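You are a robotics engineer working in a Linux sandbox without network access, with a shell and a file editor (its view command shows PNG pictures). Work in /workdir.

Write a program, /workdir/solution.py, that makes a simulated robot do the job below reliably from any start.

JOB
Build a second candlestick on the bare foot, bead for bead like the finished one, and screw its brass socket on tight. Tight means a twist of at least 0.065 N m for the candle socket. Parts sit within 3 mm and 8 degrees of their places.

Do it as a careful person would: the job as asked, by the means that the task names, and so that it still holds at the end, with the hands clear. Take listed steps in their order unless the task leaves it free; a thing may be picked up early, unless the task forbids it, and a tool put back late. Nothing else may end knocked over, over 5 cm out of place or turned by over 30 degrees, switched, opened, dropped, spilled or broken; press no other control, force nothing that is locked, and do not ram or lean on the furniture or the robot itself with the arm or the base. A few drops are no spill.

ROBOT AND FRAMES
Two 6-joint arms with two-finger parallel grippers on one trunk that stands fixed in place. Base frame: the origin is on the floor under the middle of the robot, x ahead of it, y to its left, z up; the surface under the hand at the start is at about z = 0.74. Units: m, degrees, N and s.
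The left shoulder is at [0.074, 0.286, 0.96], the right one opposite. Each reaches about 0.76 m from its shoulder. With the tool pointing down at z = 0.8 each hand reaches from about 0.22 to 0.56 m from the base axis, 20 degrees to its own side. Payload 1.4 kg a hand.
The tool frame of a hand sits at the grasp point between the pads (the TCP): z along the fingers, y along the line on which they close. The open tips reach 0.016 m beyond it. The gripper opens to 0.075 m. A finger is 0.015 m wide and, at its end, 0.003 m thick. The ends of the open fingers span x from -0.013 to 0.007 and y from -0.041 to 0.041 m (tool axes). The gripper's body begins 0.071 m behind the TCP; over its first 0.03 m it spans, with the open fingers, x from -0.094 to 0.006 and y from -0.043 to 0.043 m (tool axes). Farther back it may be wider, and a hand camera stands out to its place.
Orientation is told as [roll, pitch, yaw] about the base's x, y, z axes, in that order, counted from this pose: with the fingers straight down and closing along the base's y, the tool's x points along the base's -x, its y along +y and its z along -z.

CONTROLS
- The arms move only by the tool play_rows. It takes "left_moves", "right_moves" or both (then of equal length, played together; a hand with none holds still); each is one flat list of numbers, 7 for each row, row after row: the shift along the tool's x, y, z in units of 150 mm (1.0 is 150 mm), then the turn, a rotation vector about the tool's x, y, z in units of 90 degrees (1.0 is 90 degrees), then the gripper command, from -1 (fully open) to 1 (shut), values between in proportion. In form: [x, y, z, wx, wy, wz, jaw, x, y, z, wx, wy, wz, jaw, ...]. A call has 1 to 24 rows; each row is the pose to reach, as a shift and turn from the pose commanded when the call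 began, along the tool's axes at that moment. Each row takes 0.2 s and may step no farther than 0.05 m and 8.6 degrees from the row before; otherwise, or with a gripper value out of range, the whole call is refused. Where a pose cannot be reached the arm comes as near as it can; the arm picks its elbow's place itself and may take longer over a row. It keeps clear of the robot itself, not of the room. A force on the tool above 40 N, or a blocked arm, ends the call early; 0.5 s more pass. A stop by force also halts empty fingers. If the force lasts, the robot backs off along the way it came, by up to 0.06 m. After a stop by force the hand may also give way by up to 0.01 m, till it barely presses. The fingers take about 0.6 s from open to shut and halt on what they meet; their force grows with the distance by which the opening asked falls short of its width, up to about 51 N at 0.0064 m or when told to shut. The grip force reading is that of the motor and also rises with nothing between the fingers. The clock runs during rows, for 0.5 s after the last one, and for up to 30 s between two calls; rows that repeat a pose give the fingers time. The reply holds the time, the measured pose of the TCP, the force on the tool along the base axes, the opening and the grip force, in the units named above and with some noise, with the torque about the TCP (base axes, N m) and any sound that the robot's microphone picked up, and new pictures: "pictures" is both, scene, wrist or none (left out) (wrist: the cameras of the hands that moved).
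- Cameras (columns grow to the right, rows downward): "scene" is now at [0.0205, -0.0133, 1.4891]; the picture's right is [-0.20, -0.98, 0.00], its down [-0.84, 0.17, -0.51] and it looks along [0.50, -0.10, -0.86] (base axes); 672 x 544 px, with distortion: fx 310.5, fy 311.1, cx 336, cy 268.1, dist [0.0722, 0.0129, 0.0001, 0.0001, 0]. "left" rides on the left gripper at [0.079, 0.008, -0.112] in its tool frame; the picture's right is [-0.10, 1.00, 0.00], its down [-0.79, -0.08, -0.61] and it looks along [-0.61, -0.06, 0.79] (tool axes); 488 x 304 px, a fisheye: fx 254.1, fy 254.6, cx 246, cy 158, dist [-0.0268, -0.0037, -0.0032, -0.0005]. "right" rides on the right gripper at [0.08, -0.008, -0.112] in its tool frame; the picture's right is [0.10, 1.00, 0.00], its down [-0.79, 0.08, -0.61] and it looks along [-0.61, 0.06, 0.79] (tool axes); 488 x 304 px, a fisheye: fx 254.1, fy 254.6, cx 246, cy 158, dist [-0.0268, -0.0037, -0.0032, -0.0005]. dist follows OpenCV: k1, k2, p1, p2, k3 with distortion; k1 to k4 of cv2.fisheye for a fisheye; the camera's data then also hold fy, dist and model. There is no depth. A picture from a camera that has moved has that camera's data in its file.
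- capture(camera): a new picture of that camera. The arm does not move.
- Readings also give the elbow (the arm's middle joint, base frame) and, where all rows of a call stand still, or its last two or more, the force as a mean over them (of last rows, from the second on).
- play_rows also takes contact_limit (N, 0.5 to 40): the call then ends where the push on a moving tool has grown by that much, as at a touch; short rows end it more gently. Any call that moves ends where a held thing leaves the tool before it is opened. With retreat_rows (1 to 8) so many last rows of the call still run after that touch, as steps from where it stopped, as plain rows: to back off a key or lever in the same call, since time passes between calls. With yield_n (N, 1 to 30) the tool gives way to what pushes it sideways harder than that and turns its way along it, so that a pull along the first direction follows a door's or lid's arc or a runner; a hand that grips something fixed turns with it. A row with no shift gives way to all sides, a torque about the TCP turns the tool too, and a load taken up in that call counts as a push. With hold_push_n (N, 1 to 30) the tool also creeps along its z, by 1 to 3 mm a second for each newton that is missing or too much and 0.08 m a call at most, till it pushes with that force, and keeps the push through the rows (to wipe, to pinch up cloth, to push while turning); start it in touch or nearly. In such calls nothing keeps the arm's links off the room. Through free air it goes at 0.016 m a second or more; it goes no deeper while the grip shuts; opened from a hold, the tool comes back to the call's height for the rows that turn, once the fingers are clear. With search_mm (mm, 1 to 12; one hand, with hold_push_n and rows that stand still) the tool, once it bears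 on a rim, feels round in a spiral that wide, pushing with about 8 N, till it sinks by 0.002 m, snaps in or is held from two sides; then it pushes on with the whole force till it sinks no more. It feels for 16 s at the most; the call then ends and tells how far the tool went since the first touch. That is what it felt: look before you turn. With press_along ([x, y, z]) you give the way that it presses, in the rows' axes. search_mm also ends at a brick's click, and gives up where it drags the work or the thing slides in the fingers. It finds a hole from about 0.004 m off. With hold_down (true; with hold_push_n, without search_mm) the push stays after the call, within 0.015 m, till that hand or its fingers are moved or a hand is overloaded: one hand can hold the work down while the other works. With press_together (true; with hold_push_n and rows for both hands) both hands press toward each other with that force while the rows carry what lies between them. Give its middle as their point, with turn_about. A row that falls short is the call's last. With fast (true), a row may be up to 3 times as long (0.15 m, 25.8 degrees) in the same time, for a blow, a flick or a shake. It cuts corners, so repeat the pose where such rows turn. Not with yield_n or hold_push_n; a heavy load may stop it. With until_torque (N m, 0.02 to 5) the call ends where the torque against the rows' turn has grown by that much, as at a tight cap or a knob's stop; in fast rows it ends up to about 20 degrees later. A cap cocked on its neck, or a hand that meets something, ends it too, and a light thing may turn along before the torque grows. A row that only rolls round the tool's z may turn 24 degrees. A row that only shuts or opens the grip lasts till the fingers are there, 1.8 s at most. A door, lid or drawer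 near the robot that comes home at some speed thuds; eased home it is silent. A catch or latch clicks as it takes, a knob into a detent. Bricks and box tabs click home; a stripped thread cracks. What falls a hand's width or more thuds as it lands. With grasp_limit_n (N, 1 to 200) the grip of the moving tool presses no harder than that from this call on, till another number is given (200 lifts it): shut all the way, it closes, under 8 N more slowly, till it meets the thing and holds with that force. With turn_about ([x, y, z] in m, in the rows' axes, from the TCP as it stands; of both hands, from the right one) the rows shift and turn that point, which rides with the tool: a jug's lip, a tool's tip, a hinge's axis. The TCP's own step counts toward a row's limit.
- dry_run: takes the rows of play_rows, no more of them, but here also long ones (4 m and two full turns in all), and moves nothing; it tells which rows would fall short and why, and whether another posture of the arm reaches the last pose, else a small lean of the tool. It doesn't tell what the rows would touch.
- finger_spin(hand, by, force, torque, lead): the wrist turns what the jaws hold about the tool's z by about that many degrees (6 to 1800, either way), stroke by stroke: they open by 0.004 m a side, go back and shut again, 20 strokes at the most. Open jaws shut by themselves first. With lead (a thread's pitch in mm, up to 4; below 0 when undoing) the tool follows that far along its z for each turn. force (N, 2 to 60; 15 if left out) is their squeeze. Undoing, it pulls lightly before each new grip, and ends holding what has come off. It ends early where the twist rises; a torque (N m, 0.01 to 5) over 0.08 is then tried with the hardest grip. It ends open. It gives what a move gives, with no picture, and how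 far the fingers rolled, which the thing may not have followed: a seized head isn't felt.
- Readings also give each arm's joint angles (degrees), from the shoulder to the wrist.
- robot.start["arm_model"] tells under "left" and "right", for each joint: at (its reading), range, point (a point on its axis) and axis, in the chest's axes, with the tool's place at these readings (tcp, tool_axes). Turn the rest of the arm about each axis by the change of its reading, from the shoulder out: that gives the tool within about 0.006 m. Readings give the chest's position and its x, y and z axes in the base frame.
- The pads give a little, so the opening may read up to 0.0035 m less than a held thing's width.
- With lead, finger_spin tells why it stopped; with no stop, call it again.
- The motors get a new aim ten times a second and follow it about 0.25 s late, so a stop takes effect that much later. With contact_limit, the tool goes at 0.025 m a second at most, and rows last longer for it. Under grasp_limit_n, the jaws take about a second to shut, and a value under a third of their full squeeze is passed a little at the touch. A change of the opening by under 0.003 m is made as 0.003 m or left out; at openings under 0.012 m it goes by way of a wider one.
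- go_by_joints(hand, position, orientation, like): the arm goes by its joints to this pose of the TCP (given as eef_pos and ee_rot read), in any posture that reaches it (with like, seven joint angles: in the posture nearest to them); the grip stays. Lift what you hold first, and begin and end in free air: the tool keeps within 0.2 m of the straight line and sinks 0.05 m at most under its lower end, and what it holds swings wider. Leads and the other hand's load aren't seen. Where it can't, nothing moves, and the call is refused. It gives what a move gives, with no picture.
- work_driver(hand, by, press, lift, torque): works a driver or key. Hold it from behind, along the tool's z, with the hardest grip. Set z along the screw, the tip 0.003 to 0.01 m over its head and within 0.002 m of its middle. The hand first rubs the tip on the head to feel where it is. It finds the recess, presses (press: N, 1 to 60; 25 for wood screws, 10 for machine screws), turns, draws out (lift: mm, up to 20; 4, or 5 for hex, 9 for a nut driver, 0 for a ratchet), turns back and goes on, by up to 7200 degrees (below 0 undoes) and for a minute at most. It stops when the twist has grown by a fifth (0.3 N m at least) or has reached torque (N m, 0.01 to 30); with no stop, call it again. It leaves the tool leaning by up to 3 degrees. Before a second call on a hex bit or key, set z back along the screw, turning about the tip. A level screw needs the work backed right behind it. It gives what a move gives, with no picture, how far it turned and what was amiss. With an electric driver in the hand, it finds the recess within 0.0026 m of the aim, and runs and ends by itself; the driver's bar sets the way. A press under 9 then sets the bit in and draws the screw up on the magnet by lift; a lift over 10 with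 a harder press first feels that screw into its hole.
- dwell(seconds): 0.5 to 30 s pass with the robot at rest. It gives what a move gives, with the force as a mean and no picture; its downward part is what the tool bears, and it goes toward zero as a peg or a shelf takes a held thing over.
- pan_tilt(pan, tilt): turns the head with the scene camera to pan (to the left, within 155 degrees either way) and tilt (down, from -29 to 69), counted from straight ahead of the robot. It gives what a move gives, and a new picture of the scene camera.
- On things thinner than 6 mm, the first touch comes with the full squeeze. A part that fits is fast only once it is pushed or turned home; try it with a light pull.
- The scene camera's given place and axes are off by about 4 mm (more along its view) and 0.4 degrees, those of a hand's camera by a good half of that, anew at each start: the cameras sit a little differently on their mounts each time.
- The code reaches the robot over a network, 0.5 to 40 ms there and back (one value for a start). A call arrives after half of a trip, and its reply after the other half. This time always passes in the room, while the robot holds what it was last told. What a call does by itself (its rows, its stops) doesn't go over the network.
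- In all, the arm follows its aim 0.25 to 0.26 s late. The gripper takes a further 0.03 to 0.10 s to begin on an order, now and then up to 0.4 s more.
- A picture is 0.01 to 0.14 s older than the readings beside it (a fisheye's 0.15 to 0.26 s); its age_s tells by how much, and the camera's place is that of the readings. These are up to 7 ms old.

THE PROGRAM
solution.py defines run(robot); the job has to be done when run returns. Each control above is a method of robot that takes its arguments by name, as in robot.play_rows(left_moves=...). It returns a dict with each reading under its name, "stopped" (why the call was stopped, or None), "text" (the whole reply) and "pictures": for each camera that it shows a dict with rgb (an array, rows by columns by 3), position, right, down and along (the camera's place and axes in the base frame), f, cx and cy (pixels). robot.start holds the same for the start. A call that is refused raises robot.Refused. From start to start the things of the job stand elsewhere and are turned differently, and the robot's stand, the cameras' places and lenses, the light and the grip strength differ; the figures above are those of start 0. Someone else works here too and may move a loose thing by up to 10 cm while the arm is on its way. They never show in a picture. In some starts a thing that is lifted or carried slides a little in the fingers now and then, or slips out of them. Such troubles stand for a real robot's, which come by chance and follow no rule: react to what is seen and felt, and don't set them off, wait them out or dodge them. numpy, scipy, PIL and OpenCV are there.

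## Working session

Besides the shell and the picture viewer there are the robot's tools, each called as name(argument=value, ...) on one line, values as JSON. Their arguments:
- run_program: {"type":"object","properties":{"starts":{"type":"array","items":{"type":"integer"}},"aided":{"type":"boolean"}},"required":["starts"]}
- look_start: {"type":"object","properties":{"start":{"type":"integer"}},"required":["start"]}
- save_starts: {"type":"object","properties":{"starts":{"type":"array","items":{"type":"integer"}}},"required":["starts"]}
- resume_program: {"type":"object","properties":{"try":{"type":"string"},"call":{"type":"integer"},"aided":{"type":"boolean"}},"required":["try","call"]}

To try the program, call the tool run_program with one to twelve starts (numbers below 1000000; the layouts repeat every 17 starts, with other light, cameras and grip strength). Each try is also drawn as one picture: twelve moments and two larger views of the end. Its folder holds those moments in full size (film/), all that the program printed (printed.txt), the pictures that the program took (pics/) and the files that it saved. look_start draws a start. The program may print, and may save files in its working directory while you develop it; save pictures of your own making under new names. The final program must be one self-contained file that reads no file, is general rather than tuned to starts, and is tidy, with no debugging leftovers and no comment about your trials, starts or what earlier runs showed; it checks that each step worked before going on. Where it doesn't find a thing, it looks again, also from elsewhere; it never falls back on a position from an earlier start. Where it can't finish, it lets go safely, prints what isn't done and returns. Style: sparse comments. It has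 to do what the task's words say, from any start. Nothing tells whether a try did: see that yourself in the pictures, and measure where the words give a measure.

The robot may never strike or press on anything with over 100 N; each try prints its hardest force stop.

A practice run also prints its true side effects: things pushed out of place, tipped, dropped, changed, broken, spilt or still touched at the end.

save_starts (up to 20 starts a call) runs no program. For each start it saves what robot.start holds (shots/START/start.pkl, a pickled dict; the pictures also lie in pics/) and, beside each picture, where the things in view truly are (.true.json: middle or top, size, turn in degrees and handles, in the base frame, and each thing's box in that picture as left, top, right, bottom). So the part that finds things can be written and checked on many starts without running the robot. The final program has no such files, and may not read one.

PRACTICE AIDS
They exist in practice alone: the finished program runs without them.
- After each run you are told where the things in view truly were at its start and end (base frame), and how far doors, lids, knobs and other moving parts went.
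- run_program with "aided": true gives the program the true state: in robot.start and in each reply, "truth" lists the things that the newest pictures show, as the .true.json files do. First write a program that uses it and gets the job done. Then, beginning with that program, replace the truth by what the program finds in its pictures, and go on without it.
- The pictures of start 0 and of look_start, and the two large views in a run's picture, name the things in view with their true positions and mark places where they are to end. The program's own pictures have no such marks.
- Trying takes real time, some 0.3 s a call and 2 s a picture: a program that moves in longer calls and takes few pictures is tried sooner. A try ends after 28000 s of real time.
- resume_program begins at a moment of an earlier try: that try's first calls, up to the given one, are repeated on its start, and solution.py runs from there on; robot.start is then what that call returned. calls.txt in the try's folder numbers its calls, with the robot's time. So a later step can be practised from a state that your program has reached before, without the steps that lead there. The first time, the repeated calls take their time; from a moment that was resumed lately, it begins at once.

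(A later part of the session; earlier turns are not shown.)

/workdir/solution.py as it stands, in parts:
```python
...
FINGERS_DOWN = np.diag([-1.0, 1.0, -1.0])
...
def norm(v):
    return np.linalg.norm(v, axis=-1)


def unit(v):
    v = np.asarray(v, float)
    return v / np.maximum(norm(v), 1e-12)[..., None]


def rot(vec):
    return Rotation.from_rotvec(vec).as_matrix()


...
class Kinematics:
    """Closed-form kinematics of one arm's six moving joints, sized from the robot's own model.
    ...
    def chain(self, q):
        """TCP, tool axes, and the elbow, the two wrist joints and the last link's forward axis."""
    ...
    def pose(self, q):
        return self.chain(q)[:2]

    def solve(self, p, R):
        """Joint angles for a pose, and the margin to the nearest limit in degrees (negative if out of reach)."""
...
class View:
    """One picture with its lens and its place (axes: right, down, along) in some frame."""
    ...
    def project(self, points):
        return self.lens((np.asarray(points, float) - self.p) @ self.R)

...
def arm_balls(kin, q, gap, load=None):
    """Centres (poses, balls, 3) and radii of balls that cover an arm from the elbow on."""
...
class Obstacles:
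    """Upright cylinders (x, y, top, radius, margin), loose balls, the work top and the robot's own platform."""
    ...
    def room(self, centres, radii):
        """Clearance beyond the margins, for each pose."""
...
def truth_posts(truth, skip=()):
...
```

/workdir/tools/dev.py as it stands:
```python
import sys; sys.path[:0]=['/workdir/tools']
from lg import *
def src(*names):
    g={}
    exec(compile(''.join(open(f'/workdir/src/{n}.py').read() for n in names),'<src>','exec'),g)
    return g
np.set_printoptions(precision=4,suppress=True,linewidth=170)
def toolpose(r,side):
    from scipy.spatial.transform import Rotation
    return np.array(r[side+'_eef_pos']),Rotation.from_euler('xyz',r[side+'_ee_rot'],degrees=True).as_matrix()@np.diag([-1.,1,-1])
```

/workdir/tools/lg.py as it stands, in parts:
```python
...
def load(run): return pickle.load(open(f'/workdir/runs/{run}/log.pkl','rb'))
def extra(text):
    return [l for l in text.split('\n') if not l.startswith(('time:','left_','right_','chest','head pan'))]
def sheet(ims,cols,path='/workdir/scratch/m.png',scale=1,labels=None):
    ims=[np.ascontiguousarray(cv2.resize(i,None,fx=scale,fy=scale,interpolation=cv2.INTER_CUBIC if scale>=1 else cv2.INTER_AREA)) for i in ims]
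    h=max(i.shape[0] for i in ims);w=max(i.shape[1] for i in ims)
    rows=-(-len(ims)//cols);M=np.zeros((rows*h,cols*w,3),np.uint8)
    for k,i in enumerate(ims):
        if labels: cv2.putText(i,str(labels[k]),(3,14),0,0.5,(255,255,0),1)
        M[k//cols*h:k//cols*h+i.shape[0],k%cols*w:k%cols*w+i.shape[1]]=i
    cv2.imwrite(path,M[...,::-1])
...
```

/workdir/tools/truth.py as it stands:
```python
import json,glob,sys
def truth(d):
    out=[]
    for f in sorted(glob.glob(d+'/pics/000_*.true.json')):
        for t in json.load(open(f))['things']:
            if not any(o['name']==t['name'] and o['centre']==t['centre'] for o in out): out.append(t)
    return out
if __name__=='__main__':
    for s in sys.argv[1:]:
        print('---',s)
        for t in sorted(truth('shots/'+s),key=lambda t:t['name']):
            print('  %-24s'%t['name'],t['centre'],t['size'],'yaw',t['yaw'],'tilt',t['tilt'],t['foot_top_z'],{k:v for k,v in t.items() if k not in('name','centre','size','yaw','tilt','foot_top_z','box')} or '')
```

run_program(starts=[102,103,104,105,107,110,113,114,116], aided=true)

```text
start 102: the program ran to its end; ended at 106 s after 42 calls; force stops 0; side effects: none; picture: runs/013_start102/film.png
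truly, at the start (base frame, m): candlestick foot middle [0.493, -0.074, 0.834], turned -90.0 degrees; blue round bead middle [0.481, -0.306, 0.764], turned -47.0 degrees; brass spacer bead middle [0.407, -0.035, 0.755], turned 4.0 degrees; red bicone bead middle [0.258, -0.185, 0.752], turned -60.0 degrees; white disc bead middle [0.364, 0.111, 0.756], turned -81.0 degrees; green barrel bead middle [0.299, -0.063, 0.754], turned -167.0 degrees; brass spacer bead middle [0.345, 0.057, 0.755], turned -96.0 degrees; orange round bead middle [0.346, -0.114, 0.761], turned 62.0 degrees; candle socket middle [0.533, -0.222, 0.761], turned 115.0 degrees; purple round bead middle [0.349, -0.306, 0.764], turned -92.0 degrees; finished candlestick middle [0.477, 0.092, 0.848], turned -92.0 degrees; black barrel bead middle [0.422, 0.004, 0.764], turned -92.0 degrees; blue project board middle [0.418, -0.096, 0.745], turned -92.0 degrees
truly, at the end (base frame, m): candlestick foot middle [0.493, -0.074, 0.834], turned -90.0 degrees; blue round bead middle [0.481, -0.306, 0.764], turned -47.0 degrees; brass spacer bead middle [0.407, -0.035, 0.755], turned 4.0 degrees; red bicone bead middle [0.258, -0.185, 0.752], turned -60.0 degrees; white disc bead middle [0.364, 0.111, 0.756], turned -81.0 degrees; green barrel bead middle [0.299, -0.063, 0.754], turned -167.0 degrees; brass spacer bead middle [0.345, 0.057, 0.755], turned -96.0 degrees; orange round bead middle [0.346, -0.114, 0.761], turned 62.0 degrees; candle socket middle [0.533, -0.222, 0.761], turned 115.0 degrees; purple round bead middle [0.349, -0.306, 0.764], turned -92.0 degrees; finished candlestick middle [0.461, 0.273, 0.773], turned 36.0 degrees

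start 103: the program ran to its end; ended at 108 s after 42 calls; force stops 0; side effects: none; picture: runs/013_start103/film.png
truly, at the start (base frame, m): candlestick foot middle [0.313, -0.026, 0.834], turned 1.0 degrees; blue round bead middle [0.253, 0.164, 0.757], turned 36.0 degrees; brass spacer bead middle [0.45, 0.069, 0.755], turned -16.0 degrees; red bicone bead middle [0.417, -0.187, 0.762], turned -47.0 degrees; white disc bead middle [0.362, 0.063, 0.756], turned -144.0 degrees; green barrel bead middle [0.423, -0.037, 0.764], turned 72.0 degrees; brass spacer bead middle [0.311, 0.301, 0.751], turned 162.0 degrees; orange round bead middle [0.297, -0.143, 0.751], turned -169.0 degrees; candle socket middle [0.483, -0.105, 0.769], turned -60.0 degrees; purple round bead middle [0.355, -0.165, 0.764], turned -90.0 degrees; black barrel bead middle [0.415, 0.147, 0.764], turned -90.0 degrees; finished candlestick middle [0.467, 0.237, 0.848], turned -90.0 degrees; blue project board middle [0.415, 0.047, 0.745], turned -90.0 degrees
truly, at the end (base frame, m): candlestick foot middle [0.313, -0.026, 0.834], turned 1.0 degrees; blue round bead middle [0.253, 0.164, 0.757], turned 36.0 degrees; brass spacer bead middle [0.45, 0.069, 0.755], turned -16.0 degrees; red bicone bead middle [0.417, -0.187, 0.762], turned -47.0 degrees; white disc bead middle [0.362, 0.063, 0.756], turned -144.0 degrees; green barrel bead middle [0.423, -0.037, 0.764], turned 72.0 degrees; brass spacer bead middle [0.311, 0.301, 0.751], turned 162.0 degrees; orange round bead middle [0.297, -0.143, 0.751], turned -169.0 degrees; candle socket middle [0.483, -0.105, 0.769], turned -60.0 degrees; finished candlestick middle [0.467, 0.237, 0.848], turned -90.0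 degrees; purple round bead middle [0.355, -0.165, 0.764], turned -90.0 degrees; black barrel bead middle [0.415, 0.147, 0.764], turned -90.0 degrees

start 104: the program ran to its end; ended at 99 s after 39 calls; force stops 0; side effects: none; picture: runs/013_start104/film.png
truly, at the start (base frame, m): candlestick foot middle [0.589, 0.094, 0.834], turned -16.0 degrees; blue round bead middle [0.403, 0.119, 0.764], turned -103.0 degrees; brass spacer bead middle [0.396, 0.27, 0.755], turned 162.0 degrees; red bicone bead middle [0.499, -0.002, 0.762], turned 14.0 degrees; white disc bead middle [0.633, -0.002, 0.746], turned -108.0 degrees; green barrel bead middle [0.541, -0.24, 0.754], turned 163.0 degrees; brass spacer bead middle [0.398, 0.039, 0.755], turned 113.0 degrees; orange round bead middle [0.458, 0.274, 0.761], turned 119.0 degrees; candle socket middle [0.419, -0.077, 0.769], turned -94.0 degrees; purple round bead middle [0.447, -0.16, 0.764], turned -88.0 degrees; black barrel bead middle [0.498, 0.154, 0.764], turned -88.0 degrees; finished candlestick middle [0.548, 0.245, 0.848], turned -88.0 degrees; blue project board middle [0.501, 0.054, 0.745], turned -88.0 degrees
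truly, at the end (base frame, m): candlestick foot middle [0.589, 0.094, 0.834], turned -16.0 degrees; blue round bead middle [0.403, 0.119, 0.764], turned -103.0 degrees; brass spacer bead middle [0.396, 0.27, 0.755], turned 162.0 degrees; red bicone bead middle [0.499, -0.002, 0.762], turned 14.0 degrees; white disc bead middle [0.633, -0.002, 0.746], turned -108.0 degrees; green barrel bead middle [0.541, -0.24, 0.754], turned 163.0 degrees; brass spacer bead middle [0.398, 0.039, 0.755], turned 113.0 degrees; orange round bead middle [0.458, 0.274, 0.761], turned 119.0 degrees; candle socket middle [0.419, -0.077, 0.769], turned -94.0 degrees

start 105: the program ran to its end; ended at 109 s after 44 calls; force stops 0; side effects: none; picture: runs/013_start105/film.png
truly, at the start (base frame, m): candlestick foot middle [0.461, -0.05, 0.834], turned 165.0 degrees; blue round bead middle [0.233, -0.268, 0.757], turned -100.0 degrees; brass spacer bead middle [0.368, -0.059, 0.755], turned -177.0 degrees; red bicone bead middle [0.465, -0.197, 0.762], turned -150.0 degrees; white disc bead middle [0.255, 0.069, 0.754], turned -178.0 degrees; green barrel bead middle [0.483, -0.138, 0.754], turned 37.0 degrees; brass spacer bead middle [0.252, -0.175, 0.751], turned 41.0 degrees; orange round bead middle [0.228, 0.166, 0.753], turned 152.0 degrees; candle socket middle [0.291, -0.058, 0.769], turned -152.0 degrees; purple round bead middle [0.305, -0.265, 0.764], turned -90.0 degrees; finished candlestick middle [0.417, 0.137, 0.848], turned -90.0 degrees; blue project board middle [0.365, -0.053, 0.745], turned -90.0 degrees; black barrel bead middle [0.365, 0.047, 0.764], turned -90.0 degrees
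truly, at the end (base frame, m): candlestick foot middle [0.461, -0.05, 0.834], turned 165.0 degrees; blue round bead middle [0.233, -0.268, 0.757], turned -100.0 degrees; brass spacer bead middle [0.368, -0.059, 0.755], turned -177.0 degrees; red bicone bead middle [0.465, -0.197, 0.762], turned -150.0 degrees; white disc bead middle [0.255, 0.069, 0.754], turned -178.0 degrees; green barrel bead middle [0.483, -0.138, 0.754], turned 37.0 degrees; brass spacer bead middle [0.252, -0.175, 0.751], turned 40.0 degrees; orange round bead middle [0.228, 0.166, 0.753], turned 152.0 degrees; candle socket middle [0.291, -0.058, 0.769], turned -152.0 degrees; finished candlestick middle [0.362, 0.339, 0.773], turned 162.0 degrees; purple round bead middle [0.305, -0.265, 0.764], turned -90.0 degrees

start 107: the program ran to its end; ended at 102 s after 42 calls; force stops 0; side effects: none; picture: runs/013_start107/film.png
truly, at the start (base frame, m): candlestick foot middle [0.563, -0.009, 0.834], turned -87.0 degrees; blue round bead middle [0.409, -0.131, 0.756], turned 141.0 degrees; brass spacer bead middle [0.445, 0.243, 0.751], turned 70.0 degrees; red bicone bead middle [0.612, 0.081, 0.762], turned -87.0 degrees; white disc bead middle [0.403, 0.138, 0.753], turned 85.0 degrees; green barrel bead middle [0.478, -0.018, 0.764], turned -140.0 degrees; brass spacer bead middle [0.554, 0.08, 0.755], turned -84.0 degrees; orange round bead middle [0.471, 0.191, 0.761], turned 69.0 degrees; candle socket middle [0.566, -0.256, 0.769], turned -93.0 degrees; black barrel bead middle [0.517, 0.088, 0.764], turned -87.0 degrees; finished candlestick middle [0.563, 0.181, 0.848], turned -87.0 degrees; purple round bead middle [0.476, -0.227, 0.764], turned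 -87.0 degrees; blue project board middle [0.523, -0.011, 0.745], turned -87.0 degrees
truly, at the end (base frame, m): candlestick foot middle [0.563, -0.009, 0.834], turned -87.0 degrees; blue round bead middle [0.409, -0.131, 0.756], turned 141.0 degrees; brass spacer bead middle [0.445, 0.243, 0.751], turned 70.0 degrees; red bicone bead middle [0.612, 0.081, 0.762], turned -87.0 degrees; white disc bead middle [0.403, 0.138, 0.753], turned 85.0 degrees; green barrel bead middle [0.478, -0.018, 0.764], turned -140.0 degrees; brass spacer bead middle [0.554, 0.08, 0.755], turned -84.0 degrees; orange round bead middle [0.471, 0.191, 0.761], turned 69.0 degrees; candle socket middle [0.566, -0.256, 0.769], turned -93.0 degrees; purple round bead middle [0.476, -0.227, 0.764], turned -87.0 degrees

start 110: the program ran to its end; ended at 106 s after 41 calls; force stops 0; side effects: none; picture: runs/013_start110/film.png
truly, at the start (base frame, m): candlestick foot middle [0.545, 0.097, 0.831], turned 130.0 degrees; blue round bead middle [0.344, 0.101, 0.764], turned 108.0 degrees; brass spacer bead middle [0.416, -0.095, 0.755], turned 175.0 degrees; red bicone bead middle [0.419, 0.059, 0.762], turned 0.0 degrees; white disc bead middle [0.354, 0.017, 0.756], turned -126.0 degrees; green barrel bead middle [0.397, -0.158, 0.764], turned 6.0 degrees; brass spacer bead middle [0.469, -0.209, 0.752], turned -155.0 degrees; orange round bead middle [0.26, -0.101, 0.751], turned -11.0 degrees; candle socket middle [0.515, -0.036, 0.769], turned -58.0 degrees; purple round bead middle [0.355, -0.165, 0.764], turned -90.0 degrees; black barrel bead middle [0.415, 0.147, 0.764], turned -90.0 degrees; blue project board middle [0.415, 0.047, 0.745],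 turned -90.0 degrees; finished candlestick middle [0.467, 0.237, 0.848], turned -90.0 degrees
truly, at the end (base frame, m): candlestick foot middle [0.545, 0.097, 0.831], turned 130.0 degrees; blue round bead middle [0.344, 0.101, 0.764], turned 108.0 degrees; brass spacer bead middle [0.416, -0.095, 0.755], turned 175.0 degrees; red bicone bead middle [0.419, 0.059, 0.762], turned 0.0 degrees; white disc bead middle [0.354, 0.017, 0.756], turned -126.0 degrees; green barrel bead middle [0.397, -0.158, 0.764], turned 6.0 degrees; brass spacer bead middle [0.469, -0.209, 0.752], turned -155.0 degrees; orange round bead middle [0.26, -0.101, 0.751], turned -11.0 degrees; candle socket middle [0.515, -0.036, 0.769], turned -58.0 degrees; finished candlestick middle [0.467, 0.237, 0.848], turned -90.0 degrees; purple round bead middle [0.355, -0.165, 0.764], turned -90.0 degrees

start 113: the program ran to its end; ended at 105 s after 40 calls; force stops 0; side effects: none; picture: runs/013_start113/film.png
truly, at the start (base frame, m): candlestick foot middle [0.432, -0.126, 0.834], turned -17.0 degrees; blue round bead middle [0.403, 0.134, 0.764], turned -28.0 degrees; brass spacer bead middle [0.3, 0.254, 0.755], turned 11.0 degrees; red bicone bead middle [0.416, 0.039, 0.762], turned 53.0 degrees; white disc bead middle [0.296, 0.197, 0.756], turned -93.0 degrees; green barrel bead middle [0.295, -0.067, 0.764], turned 109.0 degrees; brass spacer bead middle [0.302, -0.022, 0.755], turned 90.0 degrees; orange round bead middle [0.27, 0.057, 0.761], turned 35.0 degrees; candle socket middle [0.269, 0.141, 0.769], turned -4.0 degrees; finished candlestick middle [0.409, 0.22, 0.848], turned -93.0 degrees; black barrel bead middle [0.352, 0.133, 0.764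], turned -93.0 degrees; purple round bead middle [0.274, -0.175, 0.764], turned -93.0 degrees; blue project board middle [0.346, 0.033, 0.745], turned -93.0 degrees
truly, at the end (base frame, m): candlestick foot middle [0.432, -0.126, 0.834], turned -17.0 degrees; blue round bead middle [0.403, 0.134, 0.764], turned -28.0 degrees; brass spacer bead middle [0.3, 0.254, 0.755], turned 11.0 degrees; red bicone bead middle [0.416, 0.039, 0.762], turned 53.0 degrees; white disc bead middle [0.296, 0.197, 0.756], turned -93.0 degrees; green barrel bead middle [0.295, -0.067, 0.764], turned 109.0 degrees; brass spacer bead middle [0.302, -0.022, 0.755], turned 90.0 degrees; orange round bead middle [0.27, 0.057, 0.761], turned 35.0 degrees; candle socket middle [0.269, 0.141, 0.769], turned -4.0 degrees; finished candlestick middle [0.409, 0.22, 0.848], turned -93.0 degrees; purple round bead middle [0.274, -0.175, 0.764], turned -93.0 degrees; black barrel bead middle [0.352, 0.133, 0.764], turned -93.0 degrees
no way

start 114: the program ran to its end; ended at 100 s after 42 calls; force stops 0; side effects: none; picture: runs/013_start114/film.png
truly, at the start (base frame, m): candlestick foot middle [0.432, 0.265, 0.832], turned -82.0 degrees; blue round bead middle [0.423, -0.051, 0.764], turned -143.0 degrees; brass spacer bead middle [0.4, 0.005, 0.751], turned -170.0 degrees; red bicone bead middle [0.435, 0.144, 0.762], turned 42.0 degrees; white disc bead middle [0.472, 0.087, 0.756], turned 102.0 degrees; green barrel bead middle [0.633, 0.052, 0.751], turned -178.0 degrees; brass spacer bead middle [0.51, -0.037, 0.755], turned -13.0 degrees; orange round bead middle [0.615, -0.086, 0.761], turned 162.0 degrees; candle socket middle [0.576, -0.196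, 0.769], turned 7.0 degrees; black barrel bead middle [0.517, 0.093, 0.764], turned -92.0 degrees; finished candlestick middle [0.572, 0.182, 0.848], turned -92.0 degrees; purple round bead middle [0.447, -0.216, 0.764], turned -92.0 degrees; blue project board middle [0.514, -0.006, 0.745], turned -92.0 degrees
truly, at the end (base frame, m): candlestick foot middle [0.439, 0.299, 0.824], turned -84.0 degrees; blue round bead middle [0.423, -0.051, 0.764], turned -143.0 degrees; brass spacer bead middle [0.4, 0.005, 0.751], turned -170.0 degrees; red bicone bead middle [0.435, 0.144, 0.762], turned 42.0 degrees; white disc bead middle [0.472, 0.087, 0.756], turned 102.0 degrees; green barrel bead middle [0.633, 0.052, 0.751], turned -178.0 degrees; brass spacer bead middle [0.51, -0.037, 0.755], turned -13.0 degrees; orange round bead middle [0.615, -0.086, 0.761], turned 162.0 degrees; candle socket middle [0.576, -0.196, 0.769], turned 7.0 degrees; purple round bead middle [0.447, -0.216, 0.764], turned -92.0 degrees

start 116: the program ran to its end; ended at 103 s after 41 calls; force stops 0; side effects: none; picture: runs/013_start116/film.png
truly, at the start (base frame, m): candlestick foot middle [0.576, -0.045, 0.834], turned 79.0 degrees; blue round bead middle [0.277, -0.207, 0.757], turned 83.0 degrees; brass spacer bead middle [0.396, 0.109, 0.755], turned 121.0 degrees; red bicone bead middle [0.398, -0.04, 0.762], turned 155.0 degrees; white disc bead middle [0.381, -0.174, 0.756], turned 102.0 degrees; green barrel bead middle [0.475, -0.215, 0.764], turned 85.0 degrees; brass spacer bead middle [0.442, -0.152, 0.755], turned -85.0 degrees; orange round bead middle [0.577, -0.229, 0.761], turned 69.0 degrees; candle socket middle [0.508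, -0.161, 0.769], turned -68.0 degrees; purple round bead middle [0.421, -0.284, 0.764], turned -88.0 degrees; black barrel bead middle [0.47, 0.03, 0.764], turned -88.0 degrees; finished candlestick middle [0.518, 0.122, 0.848], turned -88.0 degrees; blue project board middle [0.473, -0.07, 0.745], turned -88.0 degrees
truly, at the end (base frame, m): candlestick foot middle [0.576, -0.045, 0.834], turned 79.0 degrees; blue round bead middle [0.277, -0.207, 0.757], turned 83.0 degrees; brass spacer bead middle [0.396, 0.109, 0.755], turned 121.0 degrees; red bicone bead middle [0.398, -0.04, 0.762], turned 155.0 degrees; white disc bead middle [0.381, -0.174, 0.756], turned 102.0 degrees; green barrel bead middle [0.475, -0.215, 0.764], turned 85.0 degrees; brass spacer bead middle [0.442, -0.152, 0.755], turned -85.0 degrees; orange round bead middle [0.577, -0.229, 0.761], turned 69.0 degrees; candle socket middle [0.508, -0.161, 0.769], turned -68.0 degrees; purple round bead middle [0.421, -0.284, 0.764], turned -88.0 degrees
```

```bash
cd /workdir
cat > scratch/t2.py <<'E'
import sys,runpy; sys.path.insert(0,'/workdir/tools')
from dev import *
globals().update(runpy.run_path('/workdir/solution.py'))
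np.set_printoptions(precision=1,suppress=True)
for run,name in(('013_start102','finished'),('013_start105','finished'),('013_start114','candlestick foot')):
    L=load(run); last=None; k=Kinematics(L[0][2],'left'); truth=[r for n,kw,r,t in L if t=='scene'][0]['truth']
    obs=Obstacles([p[:4]+(0,) for p in truth_posts(truth)],floor=.75); print(run)
    for i,(n,kw,r,tag) in enumerate(L[:24]):
        if n=='go_by_joints' and kw['hand']=='left':
            p,R=np.array(kw['position']),Rotation.from_euler('xyz',kw['orientation'],degrees=True).as_matrix()@FINGERS_DOWN
        s=''
        if 'left_moves' in kw:
            rows=np.array(kw['left_moves']).reshape(-1,7); Q=np.array([k.solve(p+R@w[:3]*.15,R@rot(w[3:6]*np.pi/2))[0] for w in rows])
            p,R=k.pose(Q[-1]); rm=obs.room(*arm_balls(k,Q,.075))
            if len(rows)>1: s='rows %d room %.3f at %s miss %s'%(len(rows),rm.min(),Q[rm.argmin()],Q[-1]-np.delete(r['left_joint angles'],2))+str(extra(r['text']))[:80]
        c=[t['centre'] for t in r.get('truth') or [] if t['name'].startswith(name)]
        if c and c[0]!=last: last=c[0]; s+=' MOVED %s'%last
        if s: print(i,s)
E
python3 scratch/t2.py
```

```text
013_start102
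0  MOVED [0.477, 0.092, 0.848]
2 rows 22 room 0.053 at [-47.8  -7.9 105.7  70.5  86.1 -17.8] miss [-0.4 -0.9  0.8 -0.9 -1.  -0.8]["left joints allow a turn about the tool's z of: [100.0, -150.0]"]
6 rows 23 room 0.047 at [ 17.5  -1.8 142.8   4.9  61.4  -5.5] miss [ 0.5  0.4  0.9 -0.6 -1.   0.9]["left joints allow a turn about the tool's z of: [120.0, -130.0]"]
8 rows 22 room 0.050 at [ 17.4  -1.5 142.    5.6  61.4  -6.2] miss [ 0.5  1.4 -1.6  1.  -0.6 -0.7]["left joints allow a turn about the tool's z of: [20.0, -210.0]"]
10 rows 12 room 0.048 at [ 62.   43.6  72.   60.   97.3 -74.3] miss [ 0.3  1.6 -1.3  0.7  1.2  0.8]["left joints allow a turn about the tool's z of: [40.0, -200.0]"]
12 rows 24 room 0.045 at [ 62.3  43.6  71.5  60.8  97.2 -68.9] miss [ 0.5  1.7 -1.5  1.1  1.1  2. ]["left joints allow a turn about the tool's z of: [170.0, -60.0]"]
13 rows 8 room 0.050 at [65.5 51.  53.2 69.1 99.5 56.2] miss [ 0.4  1.5 -1.2  0.9  1.   0.8]["left joints allow a turn about the tool's z of: [40.0, -30.0]"]
15 rows 19 room 0.043 at [40.8 47.7 65.8 73.9 84.7 44.6] miss [-0.8 -1.3  0.5 -0.8 -0.9 -0.9]["left joints allow a turn about the tool's z of: [150.0, -80.0]"] MOVED [0.488, 0.12, 0.857]
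16  MOVED [0.488, 0.121, 0.857]
17 rows 16 room 0.036 at [ 55.3  30.1  98.7  44.8 128.9  71. ] miss [ 0.6 -1.9  1.1 -1.2  1.4  0.9]["left joints allow a turn about the tool's z of: [200.0, -40.0]"] MOVED [0.466, 0.1, 0.848]
19 rows 12 room 0.026 at [ 59.6  33.4  95.1  24.  112.8  76.6] miss [ 0.4  1.3 -1.3 -1.3 -1.2  0.7]["left joints allow a turn about the tool's z of: [200.0, -40.0]"]
21 rows 24 room 0.025 at [ 58.9  31.1  96.6  25.9 113.   75.5] miss [-0.8 -1.   0.7  1.3 -1.7 -1.9]["left joints allow a turn about the tool's z of: [140.0, -100.0]"] MOVED [0.458, 0.271, 0.773]
22 rows 12 room 0.051 at [-46.1  -7.3 105.6  72.1  86.5 -16.3] miss [-0.6 -0.9  0.7  1.  -1.2 -1. ]["left joints allow a turn about the tool's z of: [100.0, -150.0]"] MOVED [0.461, 0.273, 0.773]
013_start105
0  MOVED [0.417, 0.137, 0.848]
2 rows 23 room 0.052 at [-42.5  -6.9 104.5  71.3  86.2 -14.4] miss [-0.2 -0.9  0.8 -1.2 -0.8 -0.7]["left joints allow a turn about the tool's z of: [100.0, -150.0]"]
6 rows 16 room 0.049 at [-15.6   5.1 115.6  68.5  70.3   0.7] miss [ 0.6  0.8  1.  -1.5 -1.1  1.1]["left joints allow a turn about the tool's z of: [130.0, -110.0]"]
8 rows 24 room 0.053 at [ -2.9   9.8 118.5  67.8  64.    6.6] miss [ 0.2  1.2 -1.  -1.5 -1.  -1.4]["left joints allow a turn about the tool's z of: [40.0, -200.0]"]
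9 rows 7 room 0.075 at [ 38.8  24.4 101.7  51.1  61.1 -89.1] miss [ 0.7  1.5 -1.4 -2.3 -1.1 -3. ]["left joints allow a turn about the tool's z of: [20.0, -220.0]"] MOVED [0.417, 0.133, 0.85]
11 rows 17 room 0.025 at [ 54.8  35.9  96.   69.8  96.2 -44.3] miss [ 0.3  1.3 -1.1  1.2  1.   0.8]["left joints allow a turn about the tool's z of: [70.0, -170.0]"] MOVED [0.415, 0.135, 0.848]
13 rows 24 room 0.024 at [ 55.1  30.1  98.5  70.7 101.1  -6.3] miss [ 0.4 -1.5  0.7  1.5  1.1  2. ]["left joints allow a turn about the tool's z of: [200.0, -40.0]"]
14 rows 5 room 0.033 at [ 55.9  23.  100.5  73.2 113.   85.9] miss [ 0.4 -1.4  0.6  1.5  0.9  0.8]["left joints allow a turn about the tool's z of: [210.0, -30.0]"]
16 rows 19 room 0.025 at [ 56.4  26.3  98.   69.7 110.7  83.8] miss [ 0.4  1.6 -1.2 -1.8 -1.  -0.9]["left joints allow a turn about the tool's z of: [190.0, -50.0]"]
18 rows 24 room 0.026 at [69.1 45.7 67.6 45.4 99.  65.5] miss [-0.4  1.7 -1.5  1.7 -1.3 -2.1]["left joints allow a turn about the tool's z of: [60.0, -180.0]"]
19 rows 8 room 0.039 at [ 66.9  50.1  50.1  57.6  86.5 -78.9] miss [-0.3  2.  -2.2  1.9 -0.7 -0.8]["left joints allow a turn about the tool's z of: [30.0, -40.0]"]
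21 rows 24 room 0.041 at [ 49.3  21.2 105.5  17.6  89.6 -25.5] miss [-0.5 -1.7  1.4 -2.3  0.9  0.9]["left joints allow a turn about the tool's z of: [110.0, -130.0]"]
013_start114
0  MOVED [0.432, 0.265, 0.832]
2 rows 21 room 0.053 at [-47.8  -7.9 105.7  70.5  86.1 -17.8] miss [-0.3 -1.2  0.8 -1.5 -0.8 -0.8]["left joints allow a turn about the tool's z of: [100.0, -150.0]"]
6 rows 24 room 0.045 at [ 17.    3.2 109.9  45.5 101.8 -59. ] miss [ 0.3  0.9  1.3 -1.9  1.2 -1.4]["left joints allow a turn about the tool's z of: [50.0, -190.0]"] MOVED [0.439, 0.299, 0.824]
7 rows 12 room 0.065 at [ 27.5   4.6 110.6  41.3 104.1 -65.7] miss [ 0.4  1.2  0.6 -1.  -0.9  0.2]["left joints allow a turn about the tool's z of: [50.0, -200.0]"]
9 rows 24 room 0.054 at [ 36.4  21.5 119.    3.9  98.2   2.1] miss [-0.5  1.2 -1.  -2.  -0.9  1.3]["left joints allow a turn about the tool's z of: [160.0, -80.0]"]
10 rows 2 room 0.061 at [ 34.4  23.6 118.7  -7.6  96.4  35. ] miss [-0.5  1.2 -0.9 -1.9 -0.9  0.9]["left joints allow a turn about the tool's z of: [160.0, -80.0]"]
12 rows 13 room 0.055 at [ 40.6  30.8 100.8  23.3 112.5  46.3] miss [ 0.4  1.6 -1.4  1.5  1.1  0.9]["left joints allow a turn about the tool's z of: [180.0, -60.0]"]
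14 rows 14 room 0.056 at [ 45.7  37.9  84.   44.6 118.7  56.1] miss [ 0.4  1.4 -0.5  0.8 -1.   0.8]["left joints allow a turn about the tool's z of: [190.0, -50.0]"]
16 rows 16 room 0.062 at [43.4 55.1 50.5 61.7 92.4 55.4] miss [-0.4  1.3 -0.2  0.9 -1.  -0.9]["left joints allow a turn about the tool's z of: [160.0, -80.0]"]
18 rows 24 room 0.045 at [ 23.9  57.3  50.7  69.5  77.6 -41. ] miss [ 0.5  1.1  0.6 -1.5 -1.  -1.8]["left joints allow a turn about the tool's z of: [30.0, -40.0]"]
19 rows 4 room 0.052 at [ 25.2  57.3  52.   64.8  76.5 -85.5] miss [ 0.6  1.1  0.7 -1.3 -0.9 -0.8]["left joints allow a turn about the tool's z of: [30.0, -40.0]"]
21 rows 10 room 0.064 at [ 25.1  55.8  52.   64.7  76.5 -86.4] miss [ 0.4 -2.6  1.1 -1.5 -1.1  1. ]["left joints allow a turn about the tool's z of: [40.0, -190.0]"]
23 rows 24 room 0.055 at [ 15.8  39.9  62.5  68.7  53.2 -66.4] miss [-0.4 -1.3  0.7 -0.1  1.2  1.4]["left joints allow a turn about the tool's z of: [80.0, -160.0]"]
```

View /workdir/runs/013_start102/film.png

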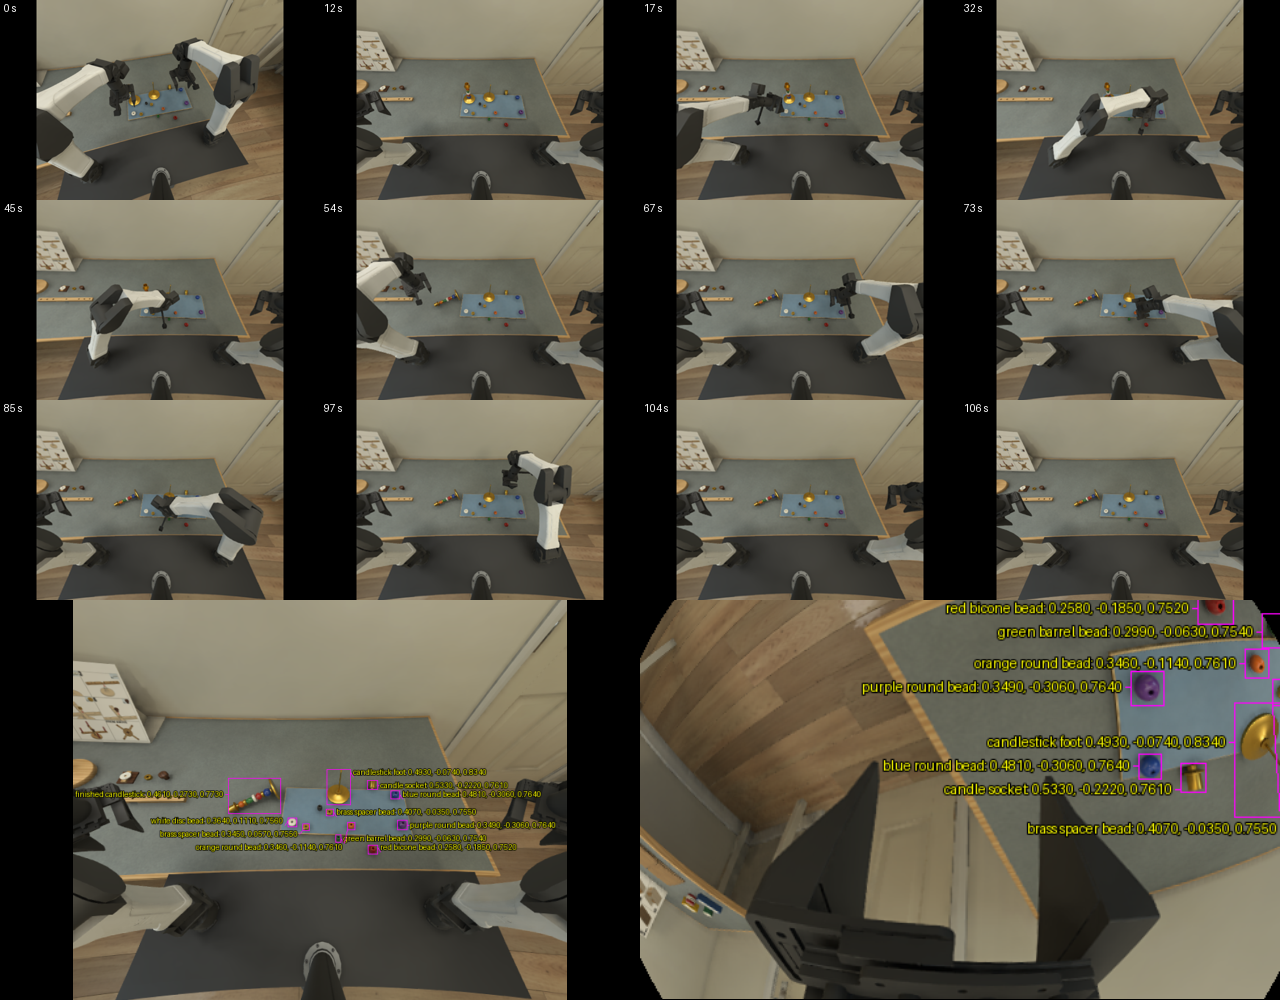

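```bash
cd /workdir; cat > scratch/t3.py <<'E'
import sys,runpy; sys.path.insert(0,'/workdir/tools')
from dev import *
globals().update(runpy.run_path('/workdir/solution.py'))
np.set_printoptions(precision=3,suppress=True)
L=load('013_start102'); k=Kinematics(L[0][2],'left')
r=L[16][2]; q=np.delete(r['left_joint angles'],2); t=[t for t in r['truth'] if 'finished' in t['name']][0]; print(q,t)
p,R,(e,u,l,f)=k.chain(q); print(p,e,u,l,f)
c=np.array(t['centre']); base=np.array([.477,.092,.75]); 
for h in (0,.05,.098): print(R.T@(c+unit(np.array([.011,.028,.098]))*h-p))
import glob; F=sorted(glob.glob('runs/013_start102/film/*')); print(F)
im=cv2.imread(F[4])[...,::-1]; print(im.shape)
sheet([im[150:420,150:520],cv2.resize(r['pictures']['left']['rgb'],None,fx=.75,fy=.75)],2,scale=2)
E
python3 scratch/t3.py
```

```text
[26.8 47.3 70.1 73.  81.9 33.7] {'name': 'finished candlestick', 'centre': [0.488, 0.121, 0.857], 'size': [0.096, 0.096, 0.197], 'yaw': -122.0, 'tilt': 15, 'foot_top_z': [0.745, 0.97]}
[0.378 0.086 0.855] [0.251 0.203 1.139] [0.47  0.093 1.08 ] [0.458 0.099 1.007] [ 0.878 -0.443 -0.181]
[-0.11   0.02  -0.028]
[-0.106  0.032 -0.076]
[-0.102  0.044 -0.123]
['runs/013_start102/film/00_0s.png', 'runs/013_start102/film/01_12s.png', 'runs/013_start102/film/02_17s.png', 'runs/013_start102/film/03_32s.png', 'runs/013_start102/film/04_45s.png', 'runs/013_start102/film/05_54s.png', 'runs/013_start102/film/06_67s.png', 'runs/013_start102/film/07_73s.png', 'runs/013_start102/film/08_85s.png', 'runs/013_start102/film/09_97s.png', 'runs/013_start102/film/10_104s.png', 'runs/013_start102/film/11_106s.png']
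(400, 640, 3)
```

View /workdir/scratch/m.png

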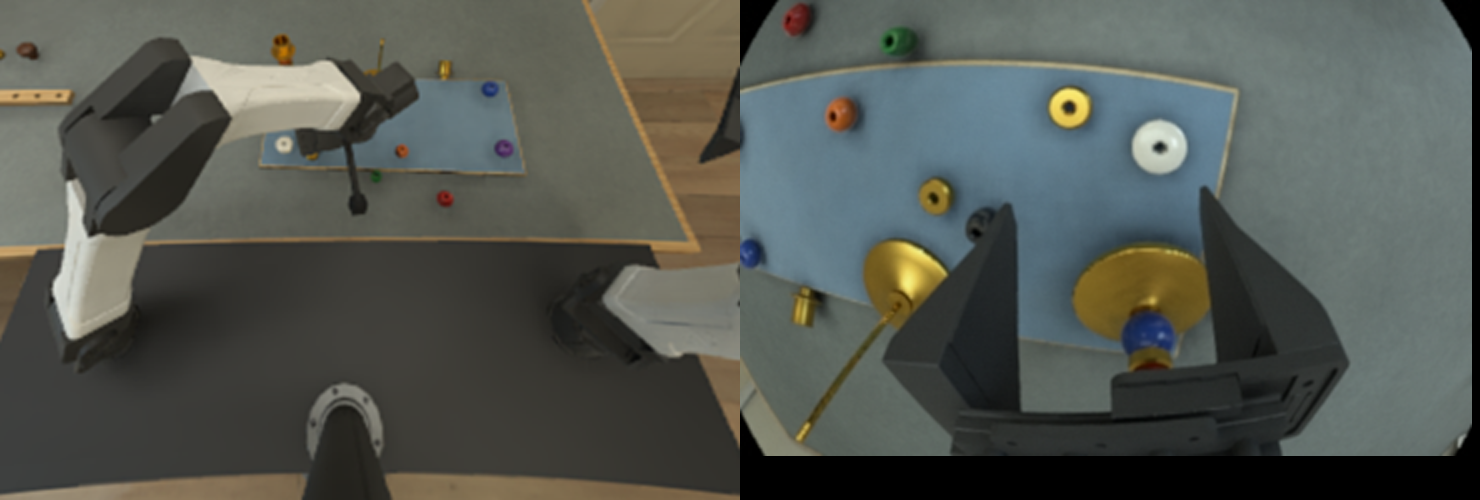

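```bash
cd /workdir; python3 - <<'E'
import sys,glob; sys.path.insert(0,'/workdir/tools')
from dev import *
ims=[];labs=[]
for d in sorted(glob.glob('runs/013_*')):
    L=load(d[5:]); r=[r for n,kw,r,t in L if t=='scene'][0]
    names=[t['name'] for t in r['truth']]
    print(d[5:],len(names),[n for n in('finished candlestick','candlestick foot') if n not in names])
    ims.append(r['pictures']['scene']['rgb'][150:390,190:490]); labs.append(d[14:])
sheet(ims,3,scale=1.7,labels=labs)
E
```

```text
013_start102 10 ['finished candlestick']
013_start103 12 []
013_start104 10 []
013_start105 10 ['finished candlestick']
013_start107 10 ['finished candlestick']
013_start110 11 []
013_start113 12 []
013_start114 10 ['finished candlestick']
013_start116 10 ['finished candlestick']
```

View /workdir/scratch/m.png

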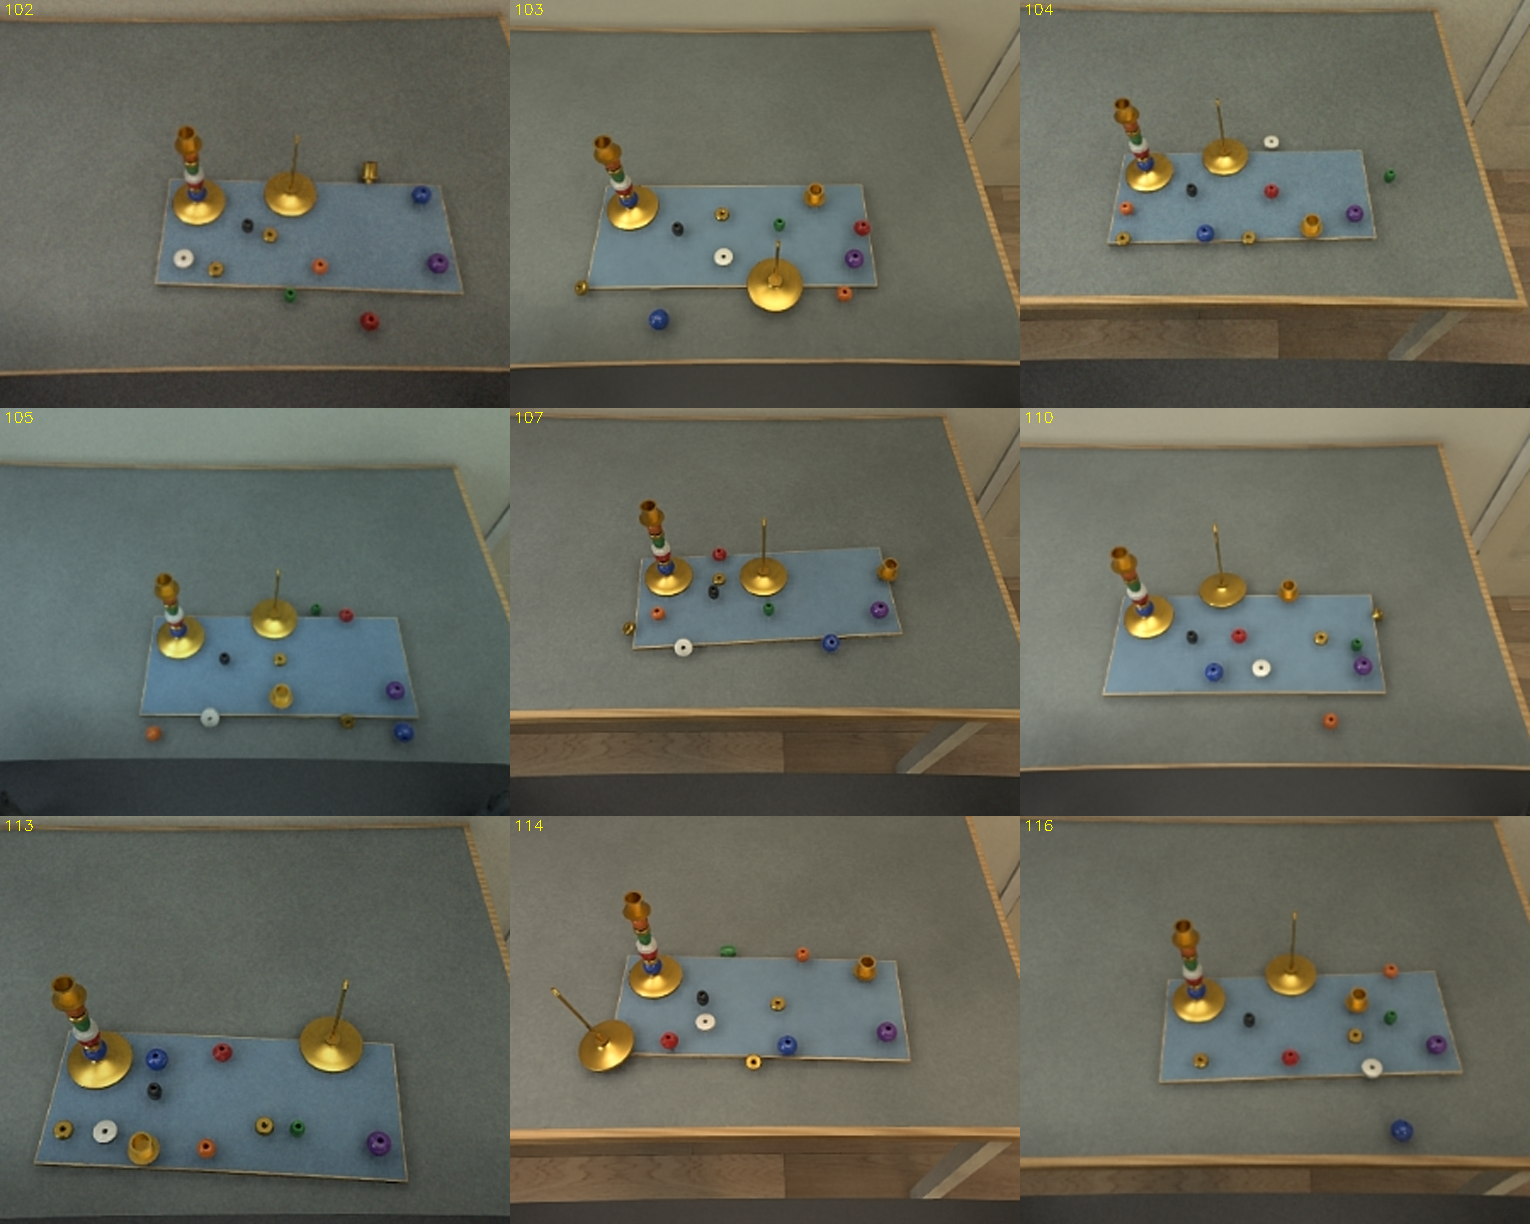

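```bash
cd /workdir; cat > scratch/t4.py <<'E'
import sys,runpy,glob; sys.path.insert(0,'/workdir/tools')
from dev import *
globals().update(runpy.run_path('/workdir/solution.py'))
from truth import truth
np.set_printoptions(precision=2,suppress=True)
L=load('013_start114'); k=Kinematics(L[0][2],'left'); obs=Obstacles([(.432,.265,.92,.004,0)],floor=0)
for i,(n,kw,r,tag) in enumerate(L[:8]):
    if n=='go_by_joints' and kw['hand']=='left':
        p,R=np.array(kw['position']),Rotation.from_euler('xyz',kw['orientation'],degrees=True).as_matrix()@FINGERS_DOWN
    if 'left_moves' in kw:
        rows=np.array(kw['left_moves']).reshape(-1,7); Q=np.array([k.solve(p+R@w[:3]*.15,R@rot(w[3:6]*np.pi/2))[0] for w in rows]); p,R=k.pose(Q[-1])
        c,rad=arm_balls(k,Q,.075); print(i,'to rod',(np.hypot(np.hypot(c[...,0]-.434,c[...,1]-.283),np.maximum(c[...,2]-.92,0))-rad).min())
KIND={'blue r':'blue','brass ':'spacer','red bi':'red','white ':'white','green ':'green','orange':'orange','candle ':'socket','purple':'purple','black ':'black','candles':'foot','blue p':'board'}
S={}
for d in sorted(glob.glob('runs/013_*')):
    L=load(d[5:]); r=[r for n,kw,r,t in L if t=='scene'][0]; v=View(r['pictures']['scene'])
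    g=np.stack(np.meshgrid(np.arange(.35,.8,.01),np.arange(-.3,.3,.01),[.74]),-1).reshape(-1,3); px=v.project(g).astype(int)
    ref=np.median(v.light[px[:,1],px[:,0]],0); print(d[14:],ref,v.focal[0],v.p)
    hsv=cv2.cvtColor(v.light/ref*.4,cv2.COLOR_RGB2HSV)
    for t in truth('shots/%d'%(int(d[14:])%17)):
        k=next((v_ for k,v_ in KIND.items() if t['name'].startswith(k)),None)
        if not k: continue
        c=np.array(t['centre'])-[0,0,.075*(k=='foot')]; x,y=v.project(c); rr=t['size'][0]/2/norm(c-v.p)*v.focal[0]*(.3 if k=='board' else 1.)
        Y,X=np.mgrid[:v.rgb.shape[0],:v.rgb.shape[1]]; m=np.hypot(X-x,Y-y)<rr; a=hsv[m]; a[:,0]=(a[:,0]+40)%360-40
        if k not in('board','foot'): a=a[np.argsort(-a[:,2] if k=='white' else a[:,2] if k=='black' else -a[:,1])[:len(a)//3]]
        S.setdefault(k,[]).append(np.median(a,0))
for k,a in S.items(): print(k,np.min(a,0),np.median(a,0),np.max(a,0))
E
python3 scratch/t4.py
```

```text
2 to rod 0.12639829006499168
6 to rod 0.04520758887395063
7 to rod 0.08440945513740958
102 [0.39 0.4  0.36] 283.6 [ 0.02 -0.    1.49]
103 [0.42 0.43 0.37] 266.6 [ 0.02 -0.    1.49]
104 [0.43 0.45 0.4 ] 261.3 [0.02 0.   1.49]
105 [0.35 0.42 0.41] 246.9 [0.02 0.   1.49]
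107 [0.39 0.41 0.36] 262.4 [ 0.02 -0.    1.49]
110 [0.45 0.46 0.41] 257.3 [0.02 0.   1.49]
113 [0.35 0.38 0.35] 328.3 [0.02 0.   1.49]
114 [0.44 0.44 0.38] 298.1 [0.02 0.   1.49]
116 [0.4  0.41 0.36] 288.6 [ 0.02 -0.    1.49]
foot [36.8   0.66  0.44] [37.16  0.67  0.48] [38.21  0.71  0.55]
blue [224.69   0.6    0.31] [226.82   0.65   0.4 ] [228.45   0.74   0.46]
spacer [36.41  0.63  0.28] [37.91  0.68  0.45] [40.72  0.77  0.55]
red [-0.79  0.67  0.33] [0.45 0.71 0.46] [2.62 0.77 0.51]
white [-0.66  0.06  0.68] [2.8  0.07 0.81] [14.84  0.1   0.85]
green [114.45   0.42   0.21] [131.1    0.47   0.27] [136.27   0.63   0.31]
orange [18.02  0.69  0.51] [19.72  0.74  0.57] [20.38  0.82  0.61]
socket [32.65  0.71  0.34] [34.96  0.91  0.45] [38.99  0.96  0.55]
purple [268.15   0.52   0.33] [271.94   0.54   0.35] [275.54   0.59   0.37]
black [100.     0.06   0.11] [211.95   0.12   0.14] [245.96   0.31   0.17]
board [214.53   0.25   0.5 ] [215.36   0.26   0.54] [216.37   0.28   0.56]
```

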